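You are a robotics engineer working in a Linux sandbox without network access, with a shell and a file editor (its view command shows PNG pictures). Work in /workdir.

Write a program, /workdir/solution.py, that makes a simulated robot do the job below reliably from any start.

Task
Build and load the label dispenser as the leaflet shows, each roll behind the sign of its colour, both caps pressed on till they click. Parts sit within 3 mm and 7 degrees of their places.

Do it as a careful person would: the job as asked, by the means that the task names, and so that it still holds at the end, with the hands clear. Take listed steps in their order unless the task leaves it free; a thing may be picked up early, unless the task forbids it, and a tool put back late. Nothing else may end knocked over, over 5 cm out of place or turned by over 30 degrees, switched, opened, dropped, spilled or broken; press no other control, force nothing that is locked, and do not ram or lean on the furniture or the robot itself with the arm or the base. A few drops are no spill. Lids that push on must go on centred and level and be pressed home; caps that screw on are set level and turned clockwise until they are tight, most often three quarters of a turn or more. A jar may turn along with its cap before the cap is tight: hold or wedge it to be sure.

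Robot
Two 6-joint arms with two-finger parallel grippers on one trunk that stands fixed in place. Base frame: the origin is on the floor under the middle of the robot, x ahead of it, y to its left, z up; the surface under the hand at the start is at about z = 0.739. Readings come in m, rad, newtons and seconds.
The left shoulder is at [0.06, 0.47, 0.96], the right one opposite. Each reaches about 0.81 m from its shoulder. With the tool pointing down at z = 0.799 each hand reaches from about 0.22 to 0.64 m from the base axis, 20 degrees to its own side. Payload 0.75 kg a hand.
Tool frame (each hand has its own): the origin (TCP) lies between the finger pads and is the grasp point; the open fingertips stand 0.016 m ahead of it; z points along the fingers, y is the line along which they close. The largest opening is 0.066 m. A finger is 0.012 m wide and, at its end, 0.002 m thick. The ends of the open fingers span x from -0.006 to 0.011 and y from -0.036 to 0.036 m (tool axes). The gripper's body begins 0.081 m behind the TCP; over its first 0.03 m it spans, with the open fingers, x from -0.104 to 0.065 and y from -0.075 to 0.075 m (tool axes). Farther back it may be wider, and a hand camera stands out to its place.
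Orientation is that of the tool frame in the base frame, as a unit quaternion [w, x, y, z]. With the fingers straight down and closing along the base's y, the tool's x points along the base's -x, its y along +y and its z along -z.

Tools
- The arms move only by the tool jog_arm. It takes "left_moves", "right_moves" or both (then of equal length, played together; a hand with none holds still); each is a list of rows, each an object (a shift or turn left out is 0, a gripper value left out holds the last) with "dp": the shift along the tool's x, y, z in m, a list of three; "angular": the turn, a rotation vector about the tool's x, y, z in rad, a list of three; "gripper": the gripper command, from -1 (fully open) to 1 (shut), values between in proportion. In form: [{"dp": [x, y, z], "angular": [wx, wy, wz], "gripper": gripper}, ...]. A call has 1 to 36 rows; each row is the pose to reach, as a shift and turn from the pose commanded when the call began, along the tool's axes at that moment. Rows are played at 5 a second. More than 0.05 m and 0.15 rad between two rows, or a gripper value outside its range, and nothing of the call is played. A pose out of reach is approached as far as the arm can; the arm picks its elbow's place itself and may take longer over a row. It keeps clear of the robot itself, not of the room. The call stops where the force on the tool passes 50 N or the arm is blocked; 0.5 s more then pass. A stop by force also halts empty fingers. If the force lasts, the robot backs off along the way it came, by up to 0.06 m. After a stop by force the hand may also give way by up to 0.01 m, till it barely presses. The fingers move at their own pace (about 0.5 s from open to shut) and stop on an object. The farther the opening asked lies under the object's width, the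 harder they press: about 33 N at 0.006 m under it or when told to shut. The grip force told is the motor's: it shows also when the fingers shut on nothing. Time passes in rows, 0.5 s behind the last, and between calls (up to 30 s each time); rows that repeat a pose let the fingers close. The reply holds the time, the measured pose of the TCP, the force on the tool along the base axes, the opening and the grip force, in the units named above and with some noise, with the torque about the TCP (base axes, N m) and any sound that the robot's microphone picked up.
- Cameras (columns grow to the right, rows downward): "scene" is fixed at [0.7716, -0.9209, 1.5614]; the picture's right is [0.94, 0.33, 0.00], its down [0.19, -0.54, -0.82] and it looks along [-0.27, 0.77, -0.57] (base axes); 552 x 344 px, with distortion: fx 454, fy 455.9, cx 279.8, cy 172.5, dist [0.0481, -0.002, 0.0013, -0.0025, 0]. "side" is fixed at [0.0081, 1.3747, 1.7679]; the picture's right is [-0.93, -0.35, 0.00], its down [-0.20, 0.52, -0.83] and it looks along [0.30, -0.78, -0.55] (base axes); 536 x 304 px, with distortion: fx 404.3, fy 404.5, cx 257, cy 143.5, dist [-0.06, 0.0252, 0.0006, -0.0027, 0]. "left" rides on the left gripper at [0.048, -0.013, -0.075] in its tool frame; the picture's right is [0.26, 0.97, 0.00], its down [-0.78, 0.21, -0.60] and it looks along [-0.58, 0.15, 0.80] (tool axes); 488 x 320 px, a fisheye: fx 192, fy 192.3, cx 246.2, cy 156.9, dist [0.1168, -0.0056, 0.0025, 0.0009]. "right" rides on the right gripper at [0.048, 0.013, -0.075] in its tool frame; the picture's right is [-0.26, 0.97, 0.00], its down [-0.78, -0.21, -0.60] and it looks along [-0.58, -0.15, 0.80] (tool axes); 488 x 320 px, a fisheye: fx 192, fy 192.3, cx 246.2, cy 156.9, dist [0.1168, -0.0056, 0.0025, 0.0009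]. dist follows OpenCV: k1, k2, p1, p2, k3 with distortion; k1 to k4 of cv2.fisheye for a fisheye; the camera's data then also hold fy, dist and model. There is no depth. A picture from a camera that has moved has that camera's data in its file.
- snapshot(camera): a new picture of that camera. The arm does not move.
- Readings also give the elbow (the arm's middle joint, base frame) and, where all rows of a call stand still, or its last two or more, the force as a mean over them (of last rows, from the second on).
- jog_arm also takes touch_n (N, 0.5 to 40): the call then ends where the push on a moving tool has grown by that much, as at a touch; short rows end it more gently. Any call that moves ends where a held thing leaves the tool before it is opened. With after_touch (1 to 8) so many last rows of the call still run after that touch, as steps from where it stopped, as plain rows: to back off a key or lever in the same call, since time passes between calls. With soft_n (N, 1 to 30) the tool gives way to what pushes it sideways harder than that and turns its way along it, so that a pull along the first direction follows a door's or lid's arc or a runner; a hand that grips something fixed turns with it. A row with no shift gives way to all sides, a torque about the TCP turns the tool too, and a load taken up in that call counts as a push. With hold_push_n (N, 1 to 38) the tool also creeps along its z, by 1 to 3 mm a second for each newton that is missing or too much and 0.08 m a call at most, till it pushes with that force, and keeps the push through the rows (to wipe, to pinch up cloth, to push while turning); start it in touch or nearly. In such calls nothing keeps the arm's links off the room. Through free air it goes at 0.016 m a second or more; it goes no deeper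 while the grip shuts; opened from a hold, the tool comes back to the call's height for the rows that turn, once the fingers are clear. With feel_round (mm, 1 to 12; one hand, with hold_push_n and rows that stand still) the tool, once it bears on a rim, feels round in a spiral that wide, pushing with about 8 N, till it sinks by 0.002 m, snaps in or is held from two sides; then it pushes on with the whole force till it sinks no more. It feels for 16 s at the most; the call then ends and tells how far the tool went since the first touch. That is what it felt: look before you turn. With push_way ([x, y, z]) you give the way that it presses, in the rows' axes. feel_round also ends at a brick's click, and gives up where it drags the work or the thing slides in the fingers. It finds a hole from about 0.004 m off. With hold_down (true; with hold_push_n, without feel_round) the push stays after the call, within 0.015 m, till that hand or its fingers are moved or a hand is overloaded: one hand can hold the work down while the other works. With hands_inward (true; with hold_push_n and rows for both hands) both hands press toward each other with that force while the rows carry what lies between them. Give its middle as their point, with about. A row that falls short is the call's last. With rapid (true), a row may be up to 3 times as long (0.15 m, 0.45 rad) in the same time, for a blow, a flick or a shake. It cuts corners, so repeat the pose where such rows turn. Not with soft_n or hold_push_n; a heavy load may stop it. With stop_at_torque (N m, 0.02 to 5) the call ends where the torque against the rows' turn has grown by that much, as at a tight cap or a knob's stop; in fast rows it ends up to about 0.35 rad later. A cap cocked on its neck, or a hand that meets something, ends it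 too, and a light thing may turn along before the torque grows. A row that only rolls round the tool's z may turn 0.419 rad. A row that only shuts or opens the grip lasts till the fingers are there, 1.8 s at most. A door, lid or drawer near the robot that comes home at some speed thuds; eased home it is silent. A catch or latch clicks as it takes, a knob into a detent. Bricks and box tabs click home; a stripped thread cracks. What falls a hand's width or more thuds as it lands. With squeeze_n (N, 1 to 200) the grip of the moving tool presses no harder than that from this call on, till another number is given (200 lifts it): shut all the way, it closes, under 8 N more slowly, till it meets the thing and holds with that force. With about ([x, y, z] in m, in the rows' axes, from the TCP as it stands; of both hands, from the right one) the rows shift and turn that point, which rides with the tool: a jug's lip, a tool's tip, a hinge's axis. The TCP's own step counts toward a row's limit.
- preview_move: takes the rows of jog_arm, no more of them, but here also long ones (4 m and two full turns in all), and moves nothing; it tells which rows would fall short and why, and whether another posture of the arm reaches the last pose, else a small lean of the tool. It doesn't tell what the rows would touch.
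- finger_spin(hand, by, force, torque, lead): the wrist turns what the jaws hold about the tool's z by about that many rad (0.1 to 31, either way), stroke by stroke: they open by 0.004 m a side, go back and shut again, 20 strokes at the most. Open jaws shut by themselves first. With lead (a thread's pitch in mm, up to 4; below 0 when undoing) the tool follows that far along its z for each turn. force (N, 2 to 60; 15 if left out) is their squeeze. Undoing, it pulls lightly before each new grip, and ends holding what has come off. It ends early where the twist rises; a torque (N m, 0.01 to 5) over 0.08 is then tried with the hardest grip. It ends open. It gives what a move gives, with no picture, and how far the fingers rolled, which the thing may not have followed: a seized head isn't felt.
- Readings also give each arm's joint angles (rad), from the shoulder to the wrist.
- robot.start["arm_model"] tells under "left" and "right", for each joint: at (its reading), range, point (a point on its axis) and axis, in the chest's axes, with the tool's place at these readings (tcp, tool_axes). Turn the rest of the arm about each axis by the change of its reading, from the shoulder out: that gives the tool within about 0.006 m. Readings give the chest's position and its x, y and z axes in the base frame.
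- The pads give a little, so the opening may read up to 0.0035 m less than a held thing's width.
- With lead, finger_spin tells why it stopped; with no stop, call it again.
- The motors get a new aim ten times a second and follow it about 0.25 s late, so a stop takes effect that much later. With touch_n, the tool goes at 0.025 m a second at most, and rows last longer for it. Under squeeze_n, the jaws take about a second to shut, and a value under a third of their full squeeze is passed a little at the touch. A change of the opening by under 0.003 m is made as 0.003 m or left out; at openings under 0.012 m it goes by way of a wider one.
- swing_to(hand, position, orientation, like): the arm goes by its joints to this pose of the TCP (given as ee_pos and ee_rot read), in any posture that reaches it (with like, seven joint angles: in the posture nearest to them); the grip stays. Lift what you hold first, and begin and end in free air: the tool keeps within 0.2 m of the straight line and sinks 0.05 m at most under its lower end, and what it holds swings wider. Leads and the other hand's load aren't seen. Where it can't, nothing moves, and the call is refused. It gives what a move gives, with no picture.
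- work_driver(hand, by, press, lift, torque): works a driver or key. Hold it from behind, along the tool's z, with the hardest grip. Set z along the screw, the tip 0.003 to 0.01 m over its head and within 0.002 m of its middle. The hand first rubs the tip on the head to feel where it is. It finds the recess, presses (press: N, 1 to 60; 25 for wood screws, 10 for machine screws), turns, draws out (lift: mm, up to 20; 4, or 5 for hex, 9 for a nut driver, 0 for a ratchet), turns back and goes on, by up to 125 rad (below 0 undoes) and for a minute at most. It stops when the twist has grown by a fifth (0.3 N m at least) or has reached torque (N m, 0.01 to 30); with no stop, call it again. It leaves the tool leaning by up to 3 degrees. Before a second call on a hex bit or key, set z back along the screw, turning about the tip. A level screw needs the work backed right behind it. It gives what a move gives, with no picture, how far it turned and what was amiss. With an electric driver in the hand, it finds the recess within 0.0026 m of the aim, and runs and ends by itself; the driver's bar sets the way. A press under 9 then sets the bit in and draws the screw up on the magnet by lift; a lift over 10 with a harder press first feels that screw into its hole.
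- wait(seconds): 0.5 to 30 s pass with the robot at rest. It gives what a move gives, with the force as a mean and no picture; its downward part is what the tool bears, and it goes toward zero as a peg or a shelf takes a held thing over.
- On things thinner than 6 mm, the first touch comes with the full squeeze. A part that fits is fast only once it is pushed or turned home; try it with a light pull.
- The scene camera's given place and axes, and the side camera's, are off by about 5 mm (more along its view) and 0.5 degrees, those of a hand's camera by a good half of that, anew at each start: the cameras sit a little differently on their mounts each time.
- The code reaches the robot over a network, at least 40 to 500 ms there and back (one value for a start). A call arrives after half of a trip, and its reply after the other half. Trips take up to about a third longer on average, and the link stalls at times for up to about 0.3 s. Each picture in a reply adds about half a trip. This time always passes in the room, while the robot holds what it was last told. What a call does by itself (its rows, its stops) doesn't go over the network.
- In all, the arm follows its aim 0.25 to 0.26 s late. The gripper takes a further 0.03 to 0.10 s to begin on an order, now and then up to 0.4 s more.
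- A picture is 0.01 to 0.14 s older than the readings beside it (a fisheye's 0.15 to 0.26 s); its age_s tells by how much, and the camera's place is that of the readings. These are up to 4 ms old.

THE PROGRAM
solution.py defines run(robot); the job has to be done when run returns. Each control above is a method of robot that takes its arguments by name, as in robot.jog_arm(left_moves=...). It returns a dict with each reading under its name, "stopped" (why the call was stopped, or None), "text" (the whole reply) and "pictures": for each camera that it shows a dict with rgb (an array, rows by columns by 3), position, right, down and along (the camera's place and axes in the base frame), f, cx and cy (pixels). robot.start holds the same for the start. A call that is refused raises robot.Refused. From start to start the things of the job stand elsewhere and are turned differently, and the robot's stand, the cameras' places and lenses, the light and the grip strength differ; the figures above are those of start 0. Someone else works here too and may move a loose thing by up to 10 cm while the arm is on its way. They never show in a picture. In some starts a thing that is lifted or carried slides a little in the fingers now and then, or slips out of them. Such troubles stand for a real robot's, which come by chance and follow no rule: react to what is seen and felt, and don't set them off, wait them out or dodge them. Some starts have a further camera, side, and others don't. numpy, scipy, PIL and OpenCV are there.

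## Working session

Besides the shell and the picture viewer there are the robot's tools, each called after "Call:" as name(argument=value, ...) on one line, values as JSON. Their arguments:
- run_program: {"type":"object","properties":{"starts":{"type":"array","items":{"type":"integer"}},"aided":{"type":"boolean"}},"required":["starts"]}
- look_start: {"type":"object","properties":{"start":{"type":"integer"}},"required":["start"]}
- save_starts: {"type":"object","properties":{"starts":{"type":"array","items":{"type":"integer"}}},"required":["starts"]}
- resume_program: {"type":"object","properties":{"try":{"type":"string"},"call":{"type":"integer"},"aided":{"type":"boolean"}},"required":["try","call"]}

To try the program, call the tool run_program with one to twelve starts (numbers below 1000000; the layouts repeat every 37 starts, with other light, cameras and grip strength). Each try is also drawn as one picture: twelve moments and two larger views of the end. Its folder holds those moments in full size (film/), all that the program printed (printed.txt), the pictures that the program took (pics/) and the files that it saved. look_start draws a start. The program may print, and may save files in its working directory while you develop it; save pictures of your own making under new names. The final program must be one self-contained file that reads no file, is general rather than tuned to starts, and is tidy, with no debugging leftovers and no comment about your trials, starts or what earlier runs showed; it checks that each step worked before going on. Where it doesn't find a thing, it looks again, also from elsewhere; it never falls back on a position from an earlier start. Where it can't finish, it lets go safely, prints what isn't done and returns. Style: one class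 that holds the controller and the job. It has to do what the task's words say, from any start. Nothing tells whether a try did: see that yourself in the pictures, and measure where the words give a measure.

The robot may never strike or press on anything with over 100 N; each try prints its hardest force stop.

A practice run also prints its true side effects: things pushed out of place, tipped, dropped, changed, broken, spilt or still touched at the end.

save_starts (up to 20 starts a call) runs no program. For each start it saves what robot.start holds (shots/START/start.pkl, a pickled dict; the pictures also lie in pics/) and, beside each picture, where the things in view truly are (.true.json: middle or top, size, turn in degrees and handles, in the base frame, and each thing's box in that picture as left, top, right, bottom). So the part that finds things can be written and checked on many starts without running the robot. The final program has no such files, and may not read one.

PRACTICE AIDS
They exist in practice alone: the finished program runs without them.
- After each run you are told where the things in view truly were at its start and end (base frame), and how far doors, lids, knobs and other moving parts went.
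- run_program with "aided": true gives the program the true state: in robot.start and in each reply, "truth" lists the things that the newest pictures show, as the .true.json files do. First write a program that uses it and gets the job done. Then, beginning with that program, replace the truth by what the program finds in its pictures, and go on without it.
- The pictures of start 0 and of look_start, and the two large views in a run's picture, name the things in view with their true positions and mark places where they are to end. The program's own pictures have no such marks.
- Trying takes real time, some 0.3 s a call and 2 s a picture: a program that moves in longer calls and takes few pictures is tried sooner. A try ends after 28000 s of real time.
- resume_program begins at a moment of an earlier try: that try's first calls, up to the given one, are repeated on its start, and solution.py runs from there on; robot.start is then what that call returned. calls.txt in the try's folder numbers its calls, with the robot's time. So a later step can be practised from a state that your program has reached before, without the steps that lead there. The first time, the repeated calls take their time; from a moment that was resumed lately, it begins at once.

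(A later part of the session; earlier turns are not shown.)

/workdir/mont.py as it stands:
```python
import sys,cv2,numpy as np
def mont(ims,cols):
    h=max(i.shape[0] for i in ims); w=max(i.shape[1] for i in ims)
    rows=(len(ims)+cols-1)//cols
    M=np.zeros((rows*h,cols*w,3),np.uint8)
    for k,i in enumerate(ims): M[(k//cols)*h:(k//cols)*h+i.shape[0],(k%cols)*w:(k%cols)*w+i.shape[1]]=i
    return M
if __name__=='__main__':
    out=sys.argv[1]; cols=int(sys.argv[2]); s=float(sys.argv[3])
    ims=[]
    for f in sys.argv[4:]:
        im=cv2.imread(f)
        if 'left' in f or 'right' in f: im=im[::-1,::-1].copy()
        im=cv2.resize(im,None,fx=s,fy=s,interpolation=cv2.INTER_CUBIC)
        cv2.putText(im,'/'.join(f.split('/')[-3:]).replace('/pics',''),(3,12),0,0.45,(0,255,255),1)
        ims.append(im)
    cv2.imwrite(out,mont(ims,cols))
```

View /workdir/v/a.png

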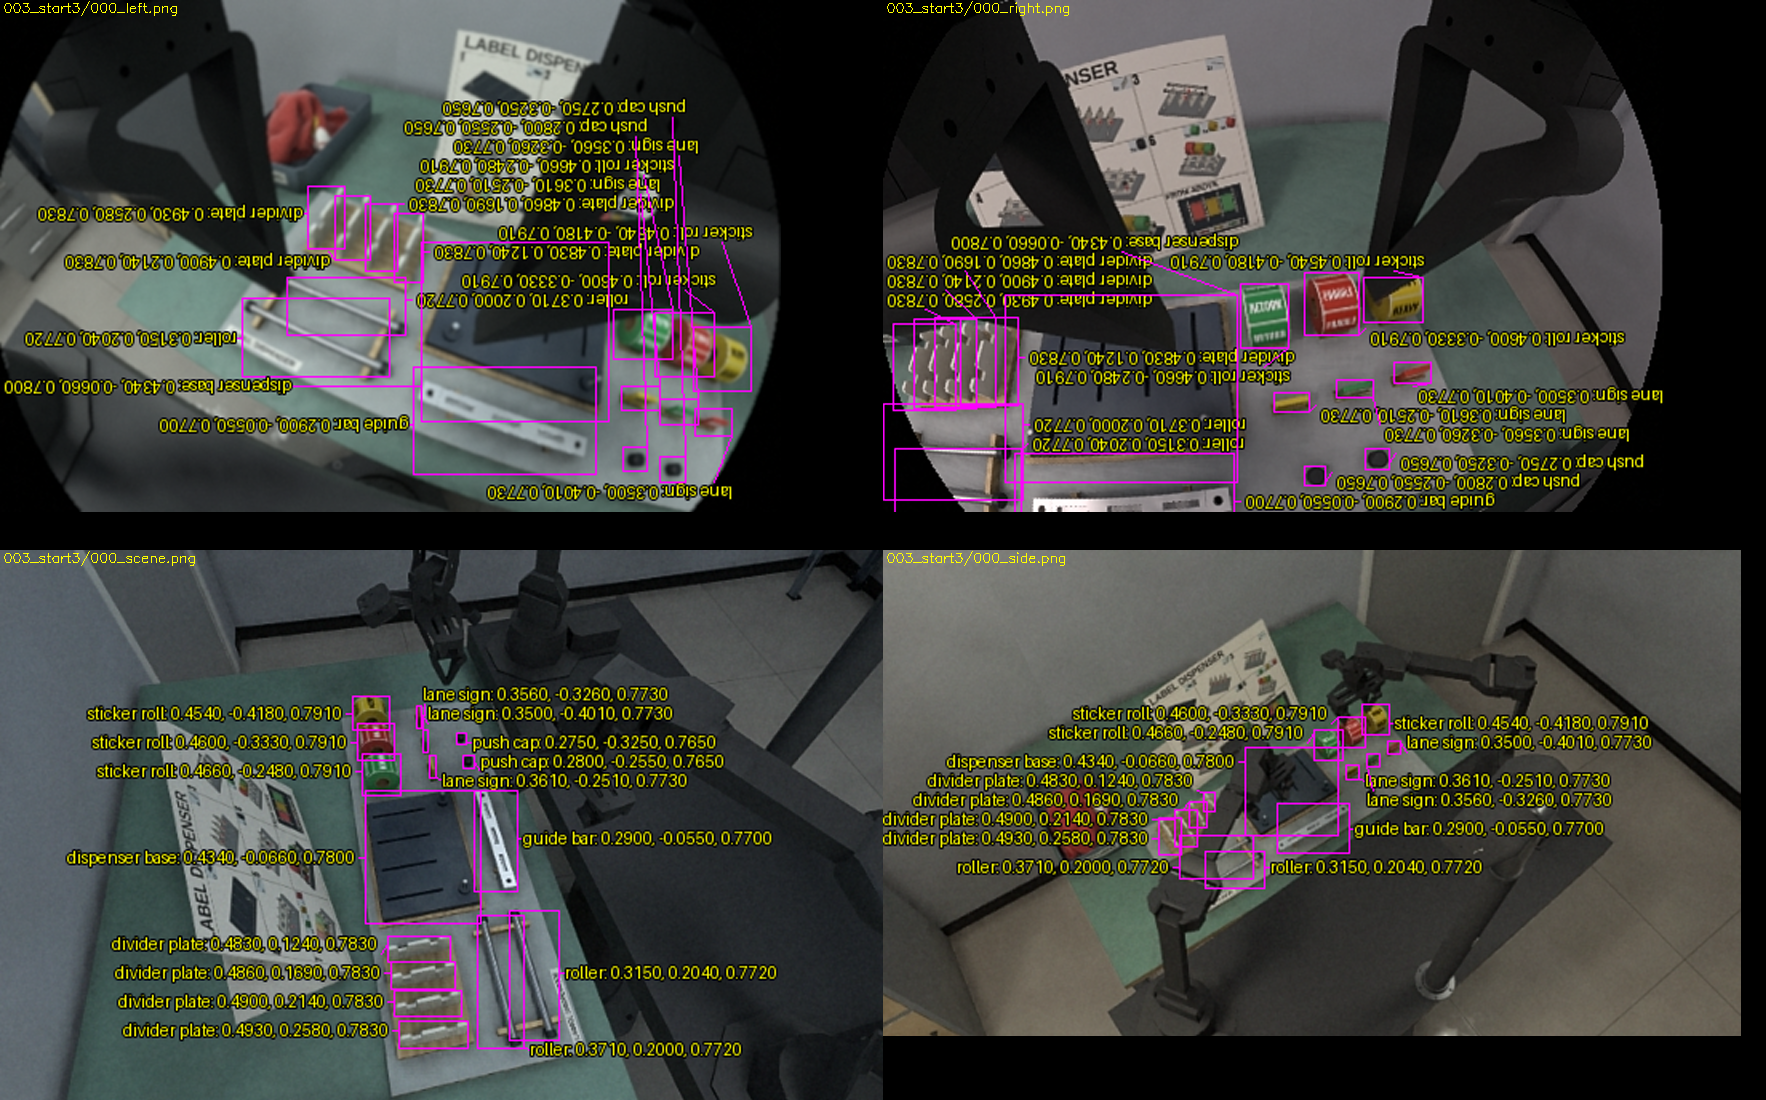

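View /workdir/v/b.png

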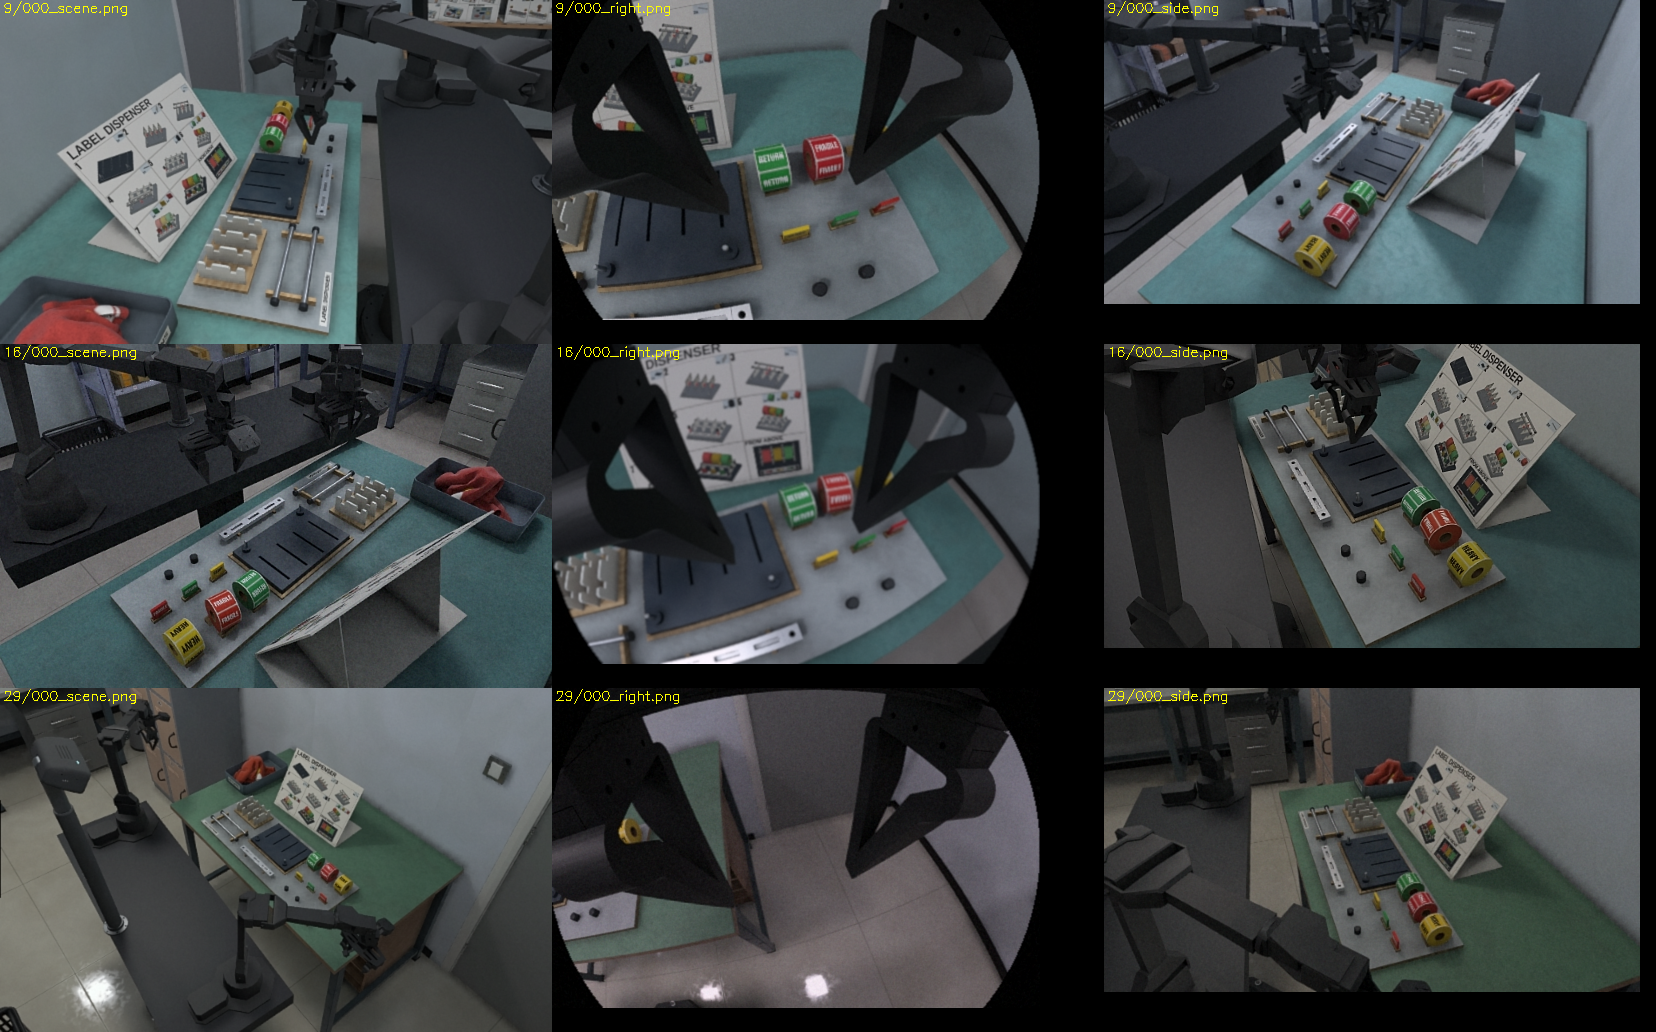

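```bash
cd /workdir; cat > solution.py <<'E'
import numpy as np, pickle, os, sys, time
from scipy.spatial.transform import Rotation as Rot
def q2R(q): return Rot.from_quat([q[1],q[2],q[3],q[0]]).as_matrix()
DOWN=np.diag([-1.,1,-1])
def Rz(a): return Rot.from_euler('z',a).as_matrix()
def Ry(a): return Rot.from_euler('y',a).as_matrix()
class B:
    def __init__(s,robot):
        s.r=robot; s.last=robot.start; s.log=[]
    def pose(s,h): return np.array(s.last[h+'_ee_pos']),q2R(s.last[h+'_ee_rot'])
    def move(s,h,p,R,g=None,step=0.03,**kw):
        p0,R0=s.pose(h)
        dp=R0.T@(p-p0); w=Rot.from_matrix(R0.T@R).as_rotvec()
        n=int(max(1,np.ceil(np.linalg.norm(dp)/step),np.ceil(np.linalg.norm(w)/0.12)))
        rows=[dict(dp=(dp*(i+1)/n).tolist(),angular=(w*(i+1)/n).tolist()) for i in range(n)]
        if g is not None:
            for r in rows: r['gripper']=g
        s.last=s.r.jog_arm(**{h+'_moves':rows},**kw)
        p1,R1=s.pose(h)
        print(h,'t',s.last['t'],'err',((p1-p)*1000).round(1),np.degrees(Rot.from_matrix(R1@R.T).as_rotvec()).round(2),s.last['stopped'],s.last[h+'_wrist_force'],list(s.last.get('pictures',{})))
    def snap(s,c,tag):
        r=s.r.snapshot(camera=c); s.log.append((tag,c,r,s.last)); return r
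def run(robot):
    print(os.getcwd(), os.listdir('.'), os.path.exists('/workdir/tr.py'), os.cpu_count(), [a for a in dir(robot) if not a.startswith('_')])
    b=B(robot)
    T=robot.start['truth']
    if isinstance(T,dict): print(T.keys()); T=T.get('things',T)
    g=[t for t in T if t['name']=='guide bar'][0]
    a=np.radians(g['yaw']+90); Rb=Rz(a); c=np.array(g['centre'])+Rb@[0.105,0,0]; c[2]=g['foot_top_z'][0]-0.008
    print(c,a)
    def look(h,p,yaw=0,pitch=0,tag=''):
        R=Rb@Rz(np.radians(yaw))@Ry(np.radians(pitch))@DOWN
        b.move(h,c+Rb@np.array(p),R); b.move(h,c+Rb@np.array(p),R)
        r=b.snap(h,tag)
        return r
    b.move('right',c+Rb@np.array([-0.05,-0.27,0.22]),Rb@DOWN)
    print(b.last['text'])
    r=look('left',[0.02,0.26,0.16],tag='div')
    print(r['text'],r.keys())
    look('left',[0.075,0.237,0.09],tag='div')
    look('left',[0.075,0.21,0.09],yaw=70,tag='div')
    look('left',[-0.06,0.26,0.12],yaw=0,tag='rol')
    look('left',[-0.06,0.17,0.06],yaw=0,tag='rol')
    look('left',[-0.06,0.17,0.06],yaw=70,tag='rol')
    look('left',[-0.10,0.07,0.06],yaw=0,tag='bar')
    look('left',[-0.04,0.10,0.08],yaw=0,tag='post')
    look('left',[0.06,0.06,0.08],yaw=0,tag='base')
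    look('left',[0.04,0.0,0.15],yaw=0,tag='base')
    look('left',[0.10,0.08,0.17],yaw=0,pitch=-20,tag='leaf')
    look('left',[0.12,0.0,0.15],yaw=0,pitch=-20,tag='leaf')
    b.move('left',c+Rb@np.array([-0.05,0.27,0.22]),Rb@DOWN)
    look('right',[0.12,-0.08,0.16],yaw=0,pitch=-20,tag='leaf')
    look('right',[0.04,0.0,0.15],yaw=0,tag='base')
    look('right',[-0.04,-0.1,0.08],yaw=0,tag='post')
    look('right',[-0.02,-0.26,0.14],yaw=0,tag='sign')
    look('right',[-0.02,-0.19,0.06],yaw=0,tag='sign')
    look('right',[-0.02,-0.19,0.06],yaw=-70,tag='sign')
    look('right',[-0.1,-0.2,0.05],yaw=0,tag='cap')
    look('right',[0.03,-0.26,0.11],yaw=0,tag='roll')
    b.move('right',c+Rb@np.array([-0.05,-0.27,0.22]),Rb@DOWN)
    pickle.dump((b.log,c,a),open('log.pkl','wb'))
E
```

```text
(no output)
```

Call:
run_program(starts=[1], aided=true)

```text
start 1: the program ran to its end; ended at 60 s after 63 calls; force stops 0; side effects: none; picture: runs/004_start1/film.png
truly, at the start (base frame, m): divider plate middle [0.486, 0.271, 0.774], turned -95.0 degrees; divider plate middle [0.482, 0.226, 0.774], turned -95.0 degrees; divider plate middle [0.478, 0.181, 0.774], turned -95.0 degrees; divider plate middle [0.474, 0.136, 0.774], turned -95.0 degrees; roller middle [0.308, 0.218, 0.763], turned -95.0 degrees; roller middle [0.364, 0.213, 0.763], turned -95.0 degrees; sticker roll middle [0.445, -0.321, 0.781], turned -95.0 degrees; lane sign middle [0.333, -0.386, 0.764], turned -95.0 degrees; sticker roll middle [0.437, -0.405, 0.781], turned -95.0 degrees; lane sign middle [0.346, -0.237, 0.764], turned -95.0 degrees; sticker roll middle [0.452, -0.236, 0.781], turned -95.0 degrees; lane sign middle [0.34, -0.311, 0.764], turned -95.0 degrees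; guide bar middle [0.278, -0.04, 0.761], turned -95.0 degrees; push cap middle [0.266, -0.24, 0.756], turned -95.0 degrees; push cap middle [0.26, -0.31, 0.756], turned -95.0 degrees; dispenser kit board middle [0.383, -0.049, 0.749], turned -95.0 degrees
truly, at the end (base frame, m): divider plate middle [0.486, 0.271, 0.774], turned -95.0 degrees; divider plate middle [0.482, 0.226, 0.774], turned -95.0 degrees; divider plate middle [0.478, 0.181, 0.774], turned -95.0 degrees; divider plate middle [0.474, 0.136, 0.774], turned -95.0 degrees; roller middle [0.308, 0.218, 0.763], turned -95.0 degrees; roller middle [0.364, 0.213, 0.763], turned -95.0 degrees; sticker roll middle [0.445, -0.321, 0.781], turned -95.0 degrees; lane sign middle [0.333, -0.386, 0.764], turned -95.0 degrees; sticker roll middle [0.437, -0.405, 0.781], turned -95.0 degrees; lane sign middle [0.346, -0.237, 0.764], turned -95.0 degrees; sticker roll middle [0.452, -0.236, 0.781], turned -95.0 degrees; lane sign middle [0.34, -0.311, 0.764], turned -95.0 degrees; guide bar middle [0.278, -0.04, 0.761], turned -95.0 degrees; push cap middle [0.266, -0.24, 0.756], turned -95.0 degrees; push cap middle [0.26, -0.31, 0.756], turned -95.0 degrees; dispenser kit board middle [0.383, -0.049, 0.749], turned -95.0 degrees
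 -2.6 -2.6] [-0.22  0.13 -0.32] None [0.3, 0.2, 2.9] []
left t 19.4 err [ 2.4 -1.4 -3.4] [0.04 0.16 0.25] None [2.9, -3.8, -1.1] []
left t 22.3 err [-2.   2.7  2.2] [ 0.21 -0.35  0.3 ] None [-4.6, 9.7, 0.6] []
left t 23.0 err [-0.7  0.   0.1] [ 0.1  -0.35 -0.27] None [-3.9, 8.9, 1.5] []
left t 24.3 err [ 1.4 -1.3 -0.9] [-0.22  0.24  0.07] None [-7.3, 9.5, 1.1] []
left t 25.0 err [ 0.3  0.4 -0.9] [0.36 0.33 0.19] None [-3.9, 6.5, -0.1] []
left t 26.5 err [-4.3  0.1  0.6] [-0.35 -0.1   0.07] None [-6.5, 8.0, 1.1] []
left t 27.2 err [-4.1 -0.1  0.2] [-0.23 -0.1  -0.16] None [-5.4, 6.1, 1.4] []
left t 28.1 err [ 20.9  58.1 -66.5] [-0.23 -0.1  -0.16] None [-4.0, 5.6, 1.4] []
left t 28.9 err [ 18.2  57.3 -73.4] [ 0.24  0.22 -0.16] None [1.8, -3.7, -2.4] []
left t 30.3 err [-3.2  1.7 -6.9] [0.33 0.85 0.05] None [14.9, -18.8, -0.5] []
left t 31.0 err [0.7 0.1 2.3] [-0.08 -0.3   0.1 ] None [-2.1, 3.0, -3.8] []
left t 32.0 err [-8.5 59.1 30.2] [-1.05 -1.29  0.05] None [-4.3, 5.1, 0.2] []
left t 32.7 err [-8.3 58.8 28.9] [-1.06 -1.18  0.17] None [-2.7, 3.9, 1.7] []
left t 35.4 err [ 1.3  1.3 -4.7] [ 0.    0.11 -0.16] None [6.5, -6.3, -0.2] []
right t 37.7 err [-3.9 -2.7  0. ] [-0.08  0.06 -0.48] None [-9.8, -7.7, 0.4] []
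right t 38.5 err [1.5 1.5 1.3] [ 0.07 -0.42 -0.11] None [-10.3, -9.8, -1.7] []
right t 40.0 err [ 2.6 -0.7 -1.7] [-0.47 -0.32  0.64] None [-11.6, -13.4, -2.4] []
right t 40.7 err [ 1.   0.8 -2.2] [0.   0.11 0.19] None [-0.5, -0.2, 1.3] []
right t 42.4 err [ 2.  -2.2 -4.4] [-0.54  0.71 -0.73] None [8.8, 8.8, -2.8] []
right t 43.1 err [-1.  -1.2  0.8] [ 0.23  0.1  -0.04] None [8.3, 7.7, -3.6] []
right t 45.0 err [-0.   2.6  4.2] [ 0.78 -0.61  0.19] None [8.6, 5.2, -3.0] []
right t 45.9 err [-2.2  0.1  2.7] [ 0.45 -0.13  0.19] None [3.5, 3.0, 0.2] []
right t 47.4 err [-0.9 -2.5  0.4] [-0.33  0.24 -0.5 ] None [-6.1, -4.9, 1.1] []
right t 48.1 err [-0.6 -1.1 -0.1] [-0.33  0.24 -0.27] None [-6.3, -5.6, 1.4] []
right t 51.2 err [ 2.1  1.7 -1.9] [ 0.29 -0.37  0.53] None [-2.0, -1.6, 1.5] []
right t 52.0 err [ 1.6  0.8 -1.9] [-0.03 -0.41 -0.21] None [-2.0, -2.1, 0.4] []
right t 54.8 err [-0.6 -0.  -1.3] [-0.33  0.36 -0.04] None [6.2, 6.9, -3.6] []
right t 55.5 err [-0.5  0.4 -0.2] [-0.21  0.35 -0.04] None [5.1, 5.8, -6.4] []
right t 57.4 err [-4.7  0.6  1.9] [ 0.57 -0.14  0.41] None [-7.3, -3.1, -0.5] []
right t 58.1 err [0.7 0.3 0.2] [ 0.46  0.09 -0.04] None [-7.8, -2.7, -0.1] []
right t 59.8 err [ 5.   0.3 -3. ] [-0.01 -0.23 -0.04] None [5.3, 3.1, -0.9] []
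```

```bash
cd /workdir; ls runs/004_start1 runs/004_start1/pics | head -40; head -c 5000 runs/004_start1/printed.txt; head -5 runs/004_start1/calls.txt | cut -c1-300
```

```text
runs/004_start1:
calls.txt
film
film.png
log.pkl
pics
printed.txt
solution.py

runs/004_start1/pics:
000_left.json
000_left.png
000_right.json
000_right.png
000_scene.json
000_scene.png
000_side.json
000_side.png
004_left.json
004_left.png
008_left.json
008_left.png
011_left.json
011_left.png
015_left.json
015_left.png
018_left.json
018_left.png
022_left.json
022_left.png
025_left.json
025_left.png
029_left.json
029_left.png
032_left.json
032_left.png
035_left.json
035_left.png
039_left.json
039_left.png
/workdir/runs/004_start1 ['.link', 'solution.py', 'printed.txt', 'pics'] True 2 ['Refused', 'start']
[ 0.38260044 -0.04915135  0.747     ] -0.08726646259971647
right t 1.6 err [1.  2.  1.5] [0.01 0.23 0.3 ] None [7.2, 4.2, 2.1] []
t: 1.6
left_ee_pos: [0.3417, 0.0849, 1.0238]
left_ee_rot: [-0.005, 0.003, 1.0, 0.007]
left_wrist_force: [-4.7, 6.3, -3.5]
left_ft_torque: [-0.29, -0.15, -0.02]
left_gripper_width: 0.066
left_gripper_force: 0.1
left_joint angles: [0.939, 0.438, 0.0, 1.075, 0.0, 1.646, 0.934]
left_elbow: [0.1669, 0.3241, 1.2058]
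right_ee_pos: [0.3103, -0.3118, 0.9685]
right_ee_rot: [-0.002, 0.041, 0.999, 0.0]
right_wrist_force: [7.2, 4.2, 2.1]
right_ft_torque: [-0.23, 0.17, 0.03]
right_gripper_width: 0.066
right_gripper_force: 0.1
right_joint angles: [0.562, -0.154, 0.0, 2.054, 0.002, 1.244, 0.642]
right_elbow: [0.071, -0.463, 1.266]
right joints allow a turn about the tool's z of: [2.269, -3.665]
chest position: [-0.0001, 0.0001, 0.96]
chest axes: [[1.0, 0.0, 0.0], [0.0, 1.0, 0.0], [0.0, 0.0, 1.0]]
left t 3.5 err [-4.5  1.1 -0.5] [0.01 0.34 0.3 ] None [6.9, -3.5, 1.8] []
left t 4.3 err [-2.   0.1  1.4] [-0.34  0.01 -0.16] None [-7.9, 4.9, 0.0] []
taken dict_keys(['stopped', 'text', 'taken', 'truth', 'pictures'])
left t 5.7 err [ 2.1 -1.3  2.4] [-0.11  0.12 -0.04] None [-8.6, 6.2, 1.4] []
left t 6.5 err [ 4.7 -2.8  2.4] [-0.48 -0.44 -0.16] None [1.3, -1.3, 3.4] []
left t 9.3 err [-1.3  2.7 -3.5] [ 0.41 -0.01  0.09] None [-10.3, 6.9, 0.7] []
left t 10.1 err [ 0.7  0.2 -0.3] [ 0.32 -0.07  0.09] None [-10.8, 6.7, 0.8] []
left t 12.9 err [ 1.5 -0.1 -4.5] [0.26 0.68 0.3 ] None [7.2, -6.1, -1.3] []
left t 13.7 err [-0.6  0.2 -0.6] [ 0.    0.11 -0.16] None [6.8, -5.7, -1.9] []
left t 15.1 err [-4.   1.7  9.3] [-0.25 -0.45 -0.16] None [-4.9, 6.3, 2.5] []
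left t 15.9 err [ 2.4 -0.  -1.1] [-0.14 -0.57 -0.04] None [-4.1, 5.6, 3.0] []
left t 18.7 err [ 2.4 -2.6 -2.6] [-0.22  0.13 -0.32] None [0.3, 0.2, 2.9] []
left t 19.4 err [ 2.4 -1.4 -3.4] [0.04 0.16 0.25] None [2.9, -3.8, -1.1] []
left t 22.3 err [-2.   2.7  2.2] [ 0.21 -0.35  0.3 ] None [-4.6, 9.7, 0.6] []
left t 23.0 err [-0.7  0.   0.1] [ 0.1  -0.35 -0.27] None [-3.9, 8.9, 1.5] []
left t 24.3 err [ 1.4 -1.3 -0.9] [-0.22  0.24  0.07] None [-7.3, 9.5, 1.1] []
left t 25.0 err [ 0.3  0.4 -0.9] [0.36 0.33 0.19] None [-3.9, 6.5, -0.1] []
left t 26.5 err [-4.3  0.1  0.6] [-0.35 -0.1   0.07] None [-6.5, 8.0, 1.1] []
left t 27.2 err [-4.1 -0.1  0.2] [-0.23 -0.1  -0.16] None [-5.4, 6.1, 1.4] []
left t 28.1 err [ 20.9  58.1 -66.5] [-0.23 -0.1  -0.16] None [-4.0, 5.6, 1.4] []
left t 28.9 err [ 18.2  57.3 -73.4] [ 0.24  0.22 -0.16] None [1.8, -3.7, -2.4] []
left t 30.3 err [-3.2  1.7 -6.9] [0.33 0.85 0.05] None [14.9, -18.8, -0.5] []
left t 31.0 err [0.7 0.1 2.3] [-0.08 -0.3   0.1 ] None [-2.1, 3.0, -3.8] []
left t 32.0 err [-8.5 59.1 30.2] [-1.05 -1.29  0.05] None [-4.3, 5.1, 0.2] []
left t 32.7 err [-8.3 58.8 28.9] [-1.06 -1.18  0.17] None [-2.7, 3.9, 1.7] []
left t 35.4 err [ 1.3  1.3 -4.7] [ 0.    0.11 -0.16] None [6.5, -6.3, -0.2] []
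right t 37.7 err [-3.9 -2.7  0. ] [-0.08  0.06 -0.48] None [-9.8, -7.7, 0.4] []
right t 38.5 err [1.5 1.5 1.3] [ 0.07 -0.42 -0.11] None [-10.3, -9.8, -1.7] []
right t 40.0 err [ 2.6 -0.7 -1.7] [-0.47 -0.32  0.64] None [-11.6, -13.4, -2.4] []
right t 40.7 err [ 1.   0.8 -2.2] [0.   0.11 0.19] None [-0.5, -0.2, 1.3] []
right t 42.4 err [ 2.  -2.2 -4.4] [-0.54  0.71 -0.73] None [8.8, 8.8, -2.8] []
right t 43.1 err [-1.  -1.2  0.8] [ 0.23  0.1  -0.04] None [8.3, 7.7, -3.6] []
right t 45.0 err [-0.   2.6  4.2] [ 0.78 -0.61  0.19] None [8.6, 5.2, -3.0] []
right t 45.9 err [-2.2  0.1  2.7] [ 0.45 -0.13  0.19] None [3.5, 3.0, 0.2] []
right t 47.4 err [-0.9 -2.5  0.4] [-0.33  0.24 -0.5 ] None [-6.1, -4.9, 1.1] []
right t 48.1 err [-0.6 -1.1 -0.1] [-0.33  0.24 -0.27] None [-6.3, -5.6, 1.4] []
right t 51.2 err [ 2.1  1.7 -1.9] [ 0.29 -0.37  0.53] None [-2.0, -1.6, 1.5] []
right t 52.0 err [ 1.6  0.8 -1.9] [-0.03 -0.41 -0.21] None [-2.0, -2.1, 0.4] []
right t 54.8 err [-0.6 -0.  -1.3] [-0.33  0.36 -0.04] None [6.2, 6.9, -3.6] []
right t 55.5 err [-0.5  0.4 -0.2] [-0.21  0.35 -0.04] None [5.1, 5.8, -6.4] []
right t 57.4 err [-4.7  0.6  1.9] [ 0.57 -0.14  0.41] None [-7.3, -3.1, -0.5] []
right t 58.1 err [0.7 0.3 0.2] [ 0.46  0.09 -0.04] None [-7.8, -2.7, -0.1] []
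right t 59.8 err [ 5.   0.3 -3. ] [-0.01 -0.23 -0.04] None [5.3, 3.1, -0.9] []
1 1.6 s jog_arm
2 3.5 s jog_arm
3 4.3 s jog_arm
4 4.3 s snapshot
5 5.7 s jog_arm
```

```bash
cd /workdir; L=($(ls runs/004_start1/pics/0{0[4-9],[1-9]?}_*.png)); echo ${L[@]} | tr ' ' '\n' | wc -l; python3 mont.py v/a.png 2 2 ${L[@]:0:6}; python3 mont.py v/b.png 2 2 ${L[@]:6:6}; python3 mont.py v/c.png 2 2 ${L[@]:12:8}
```

```text
20
```

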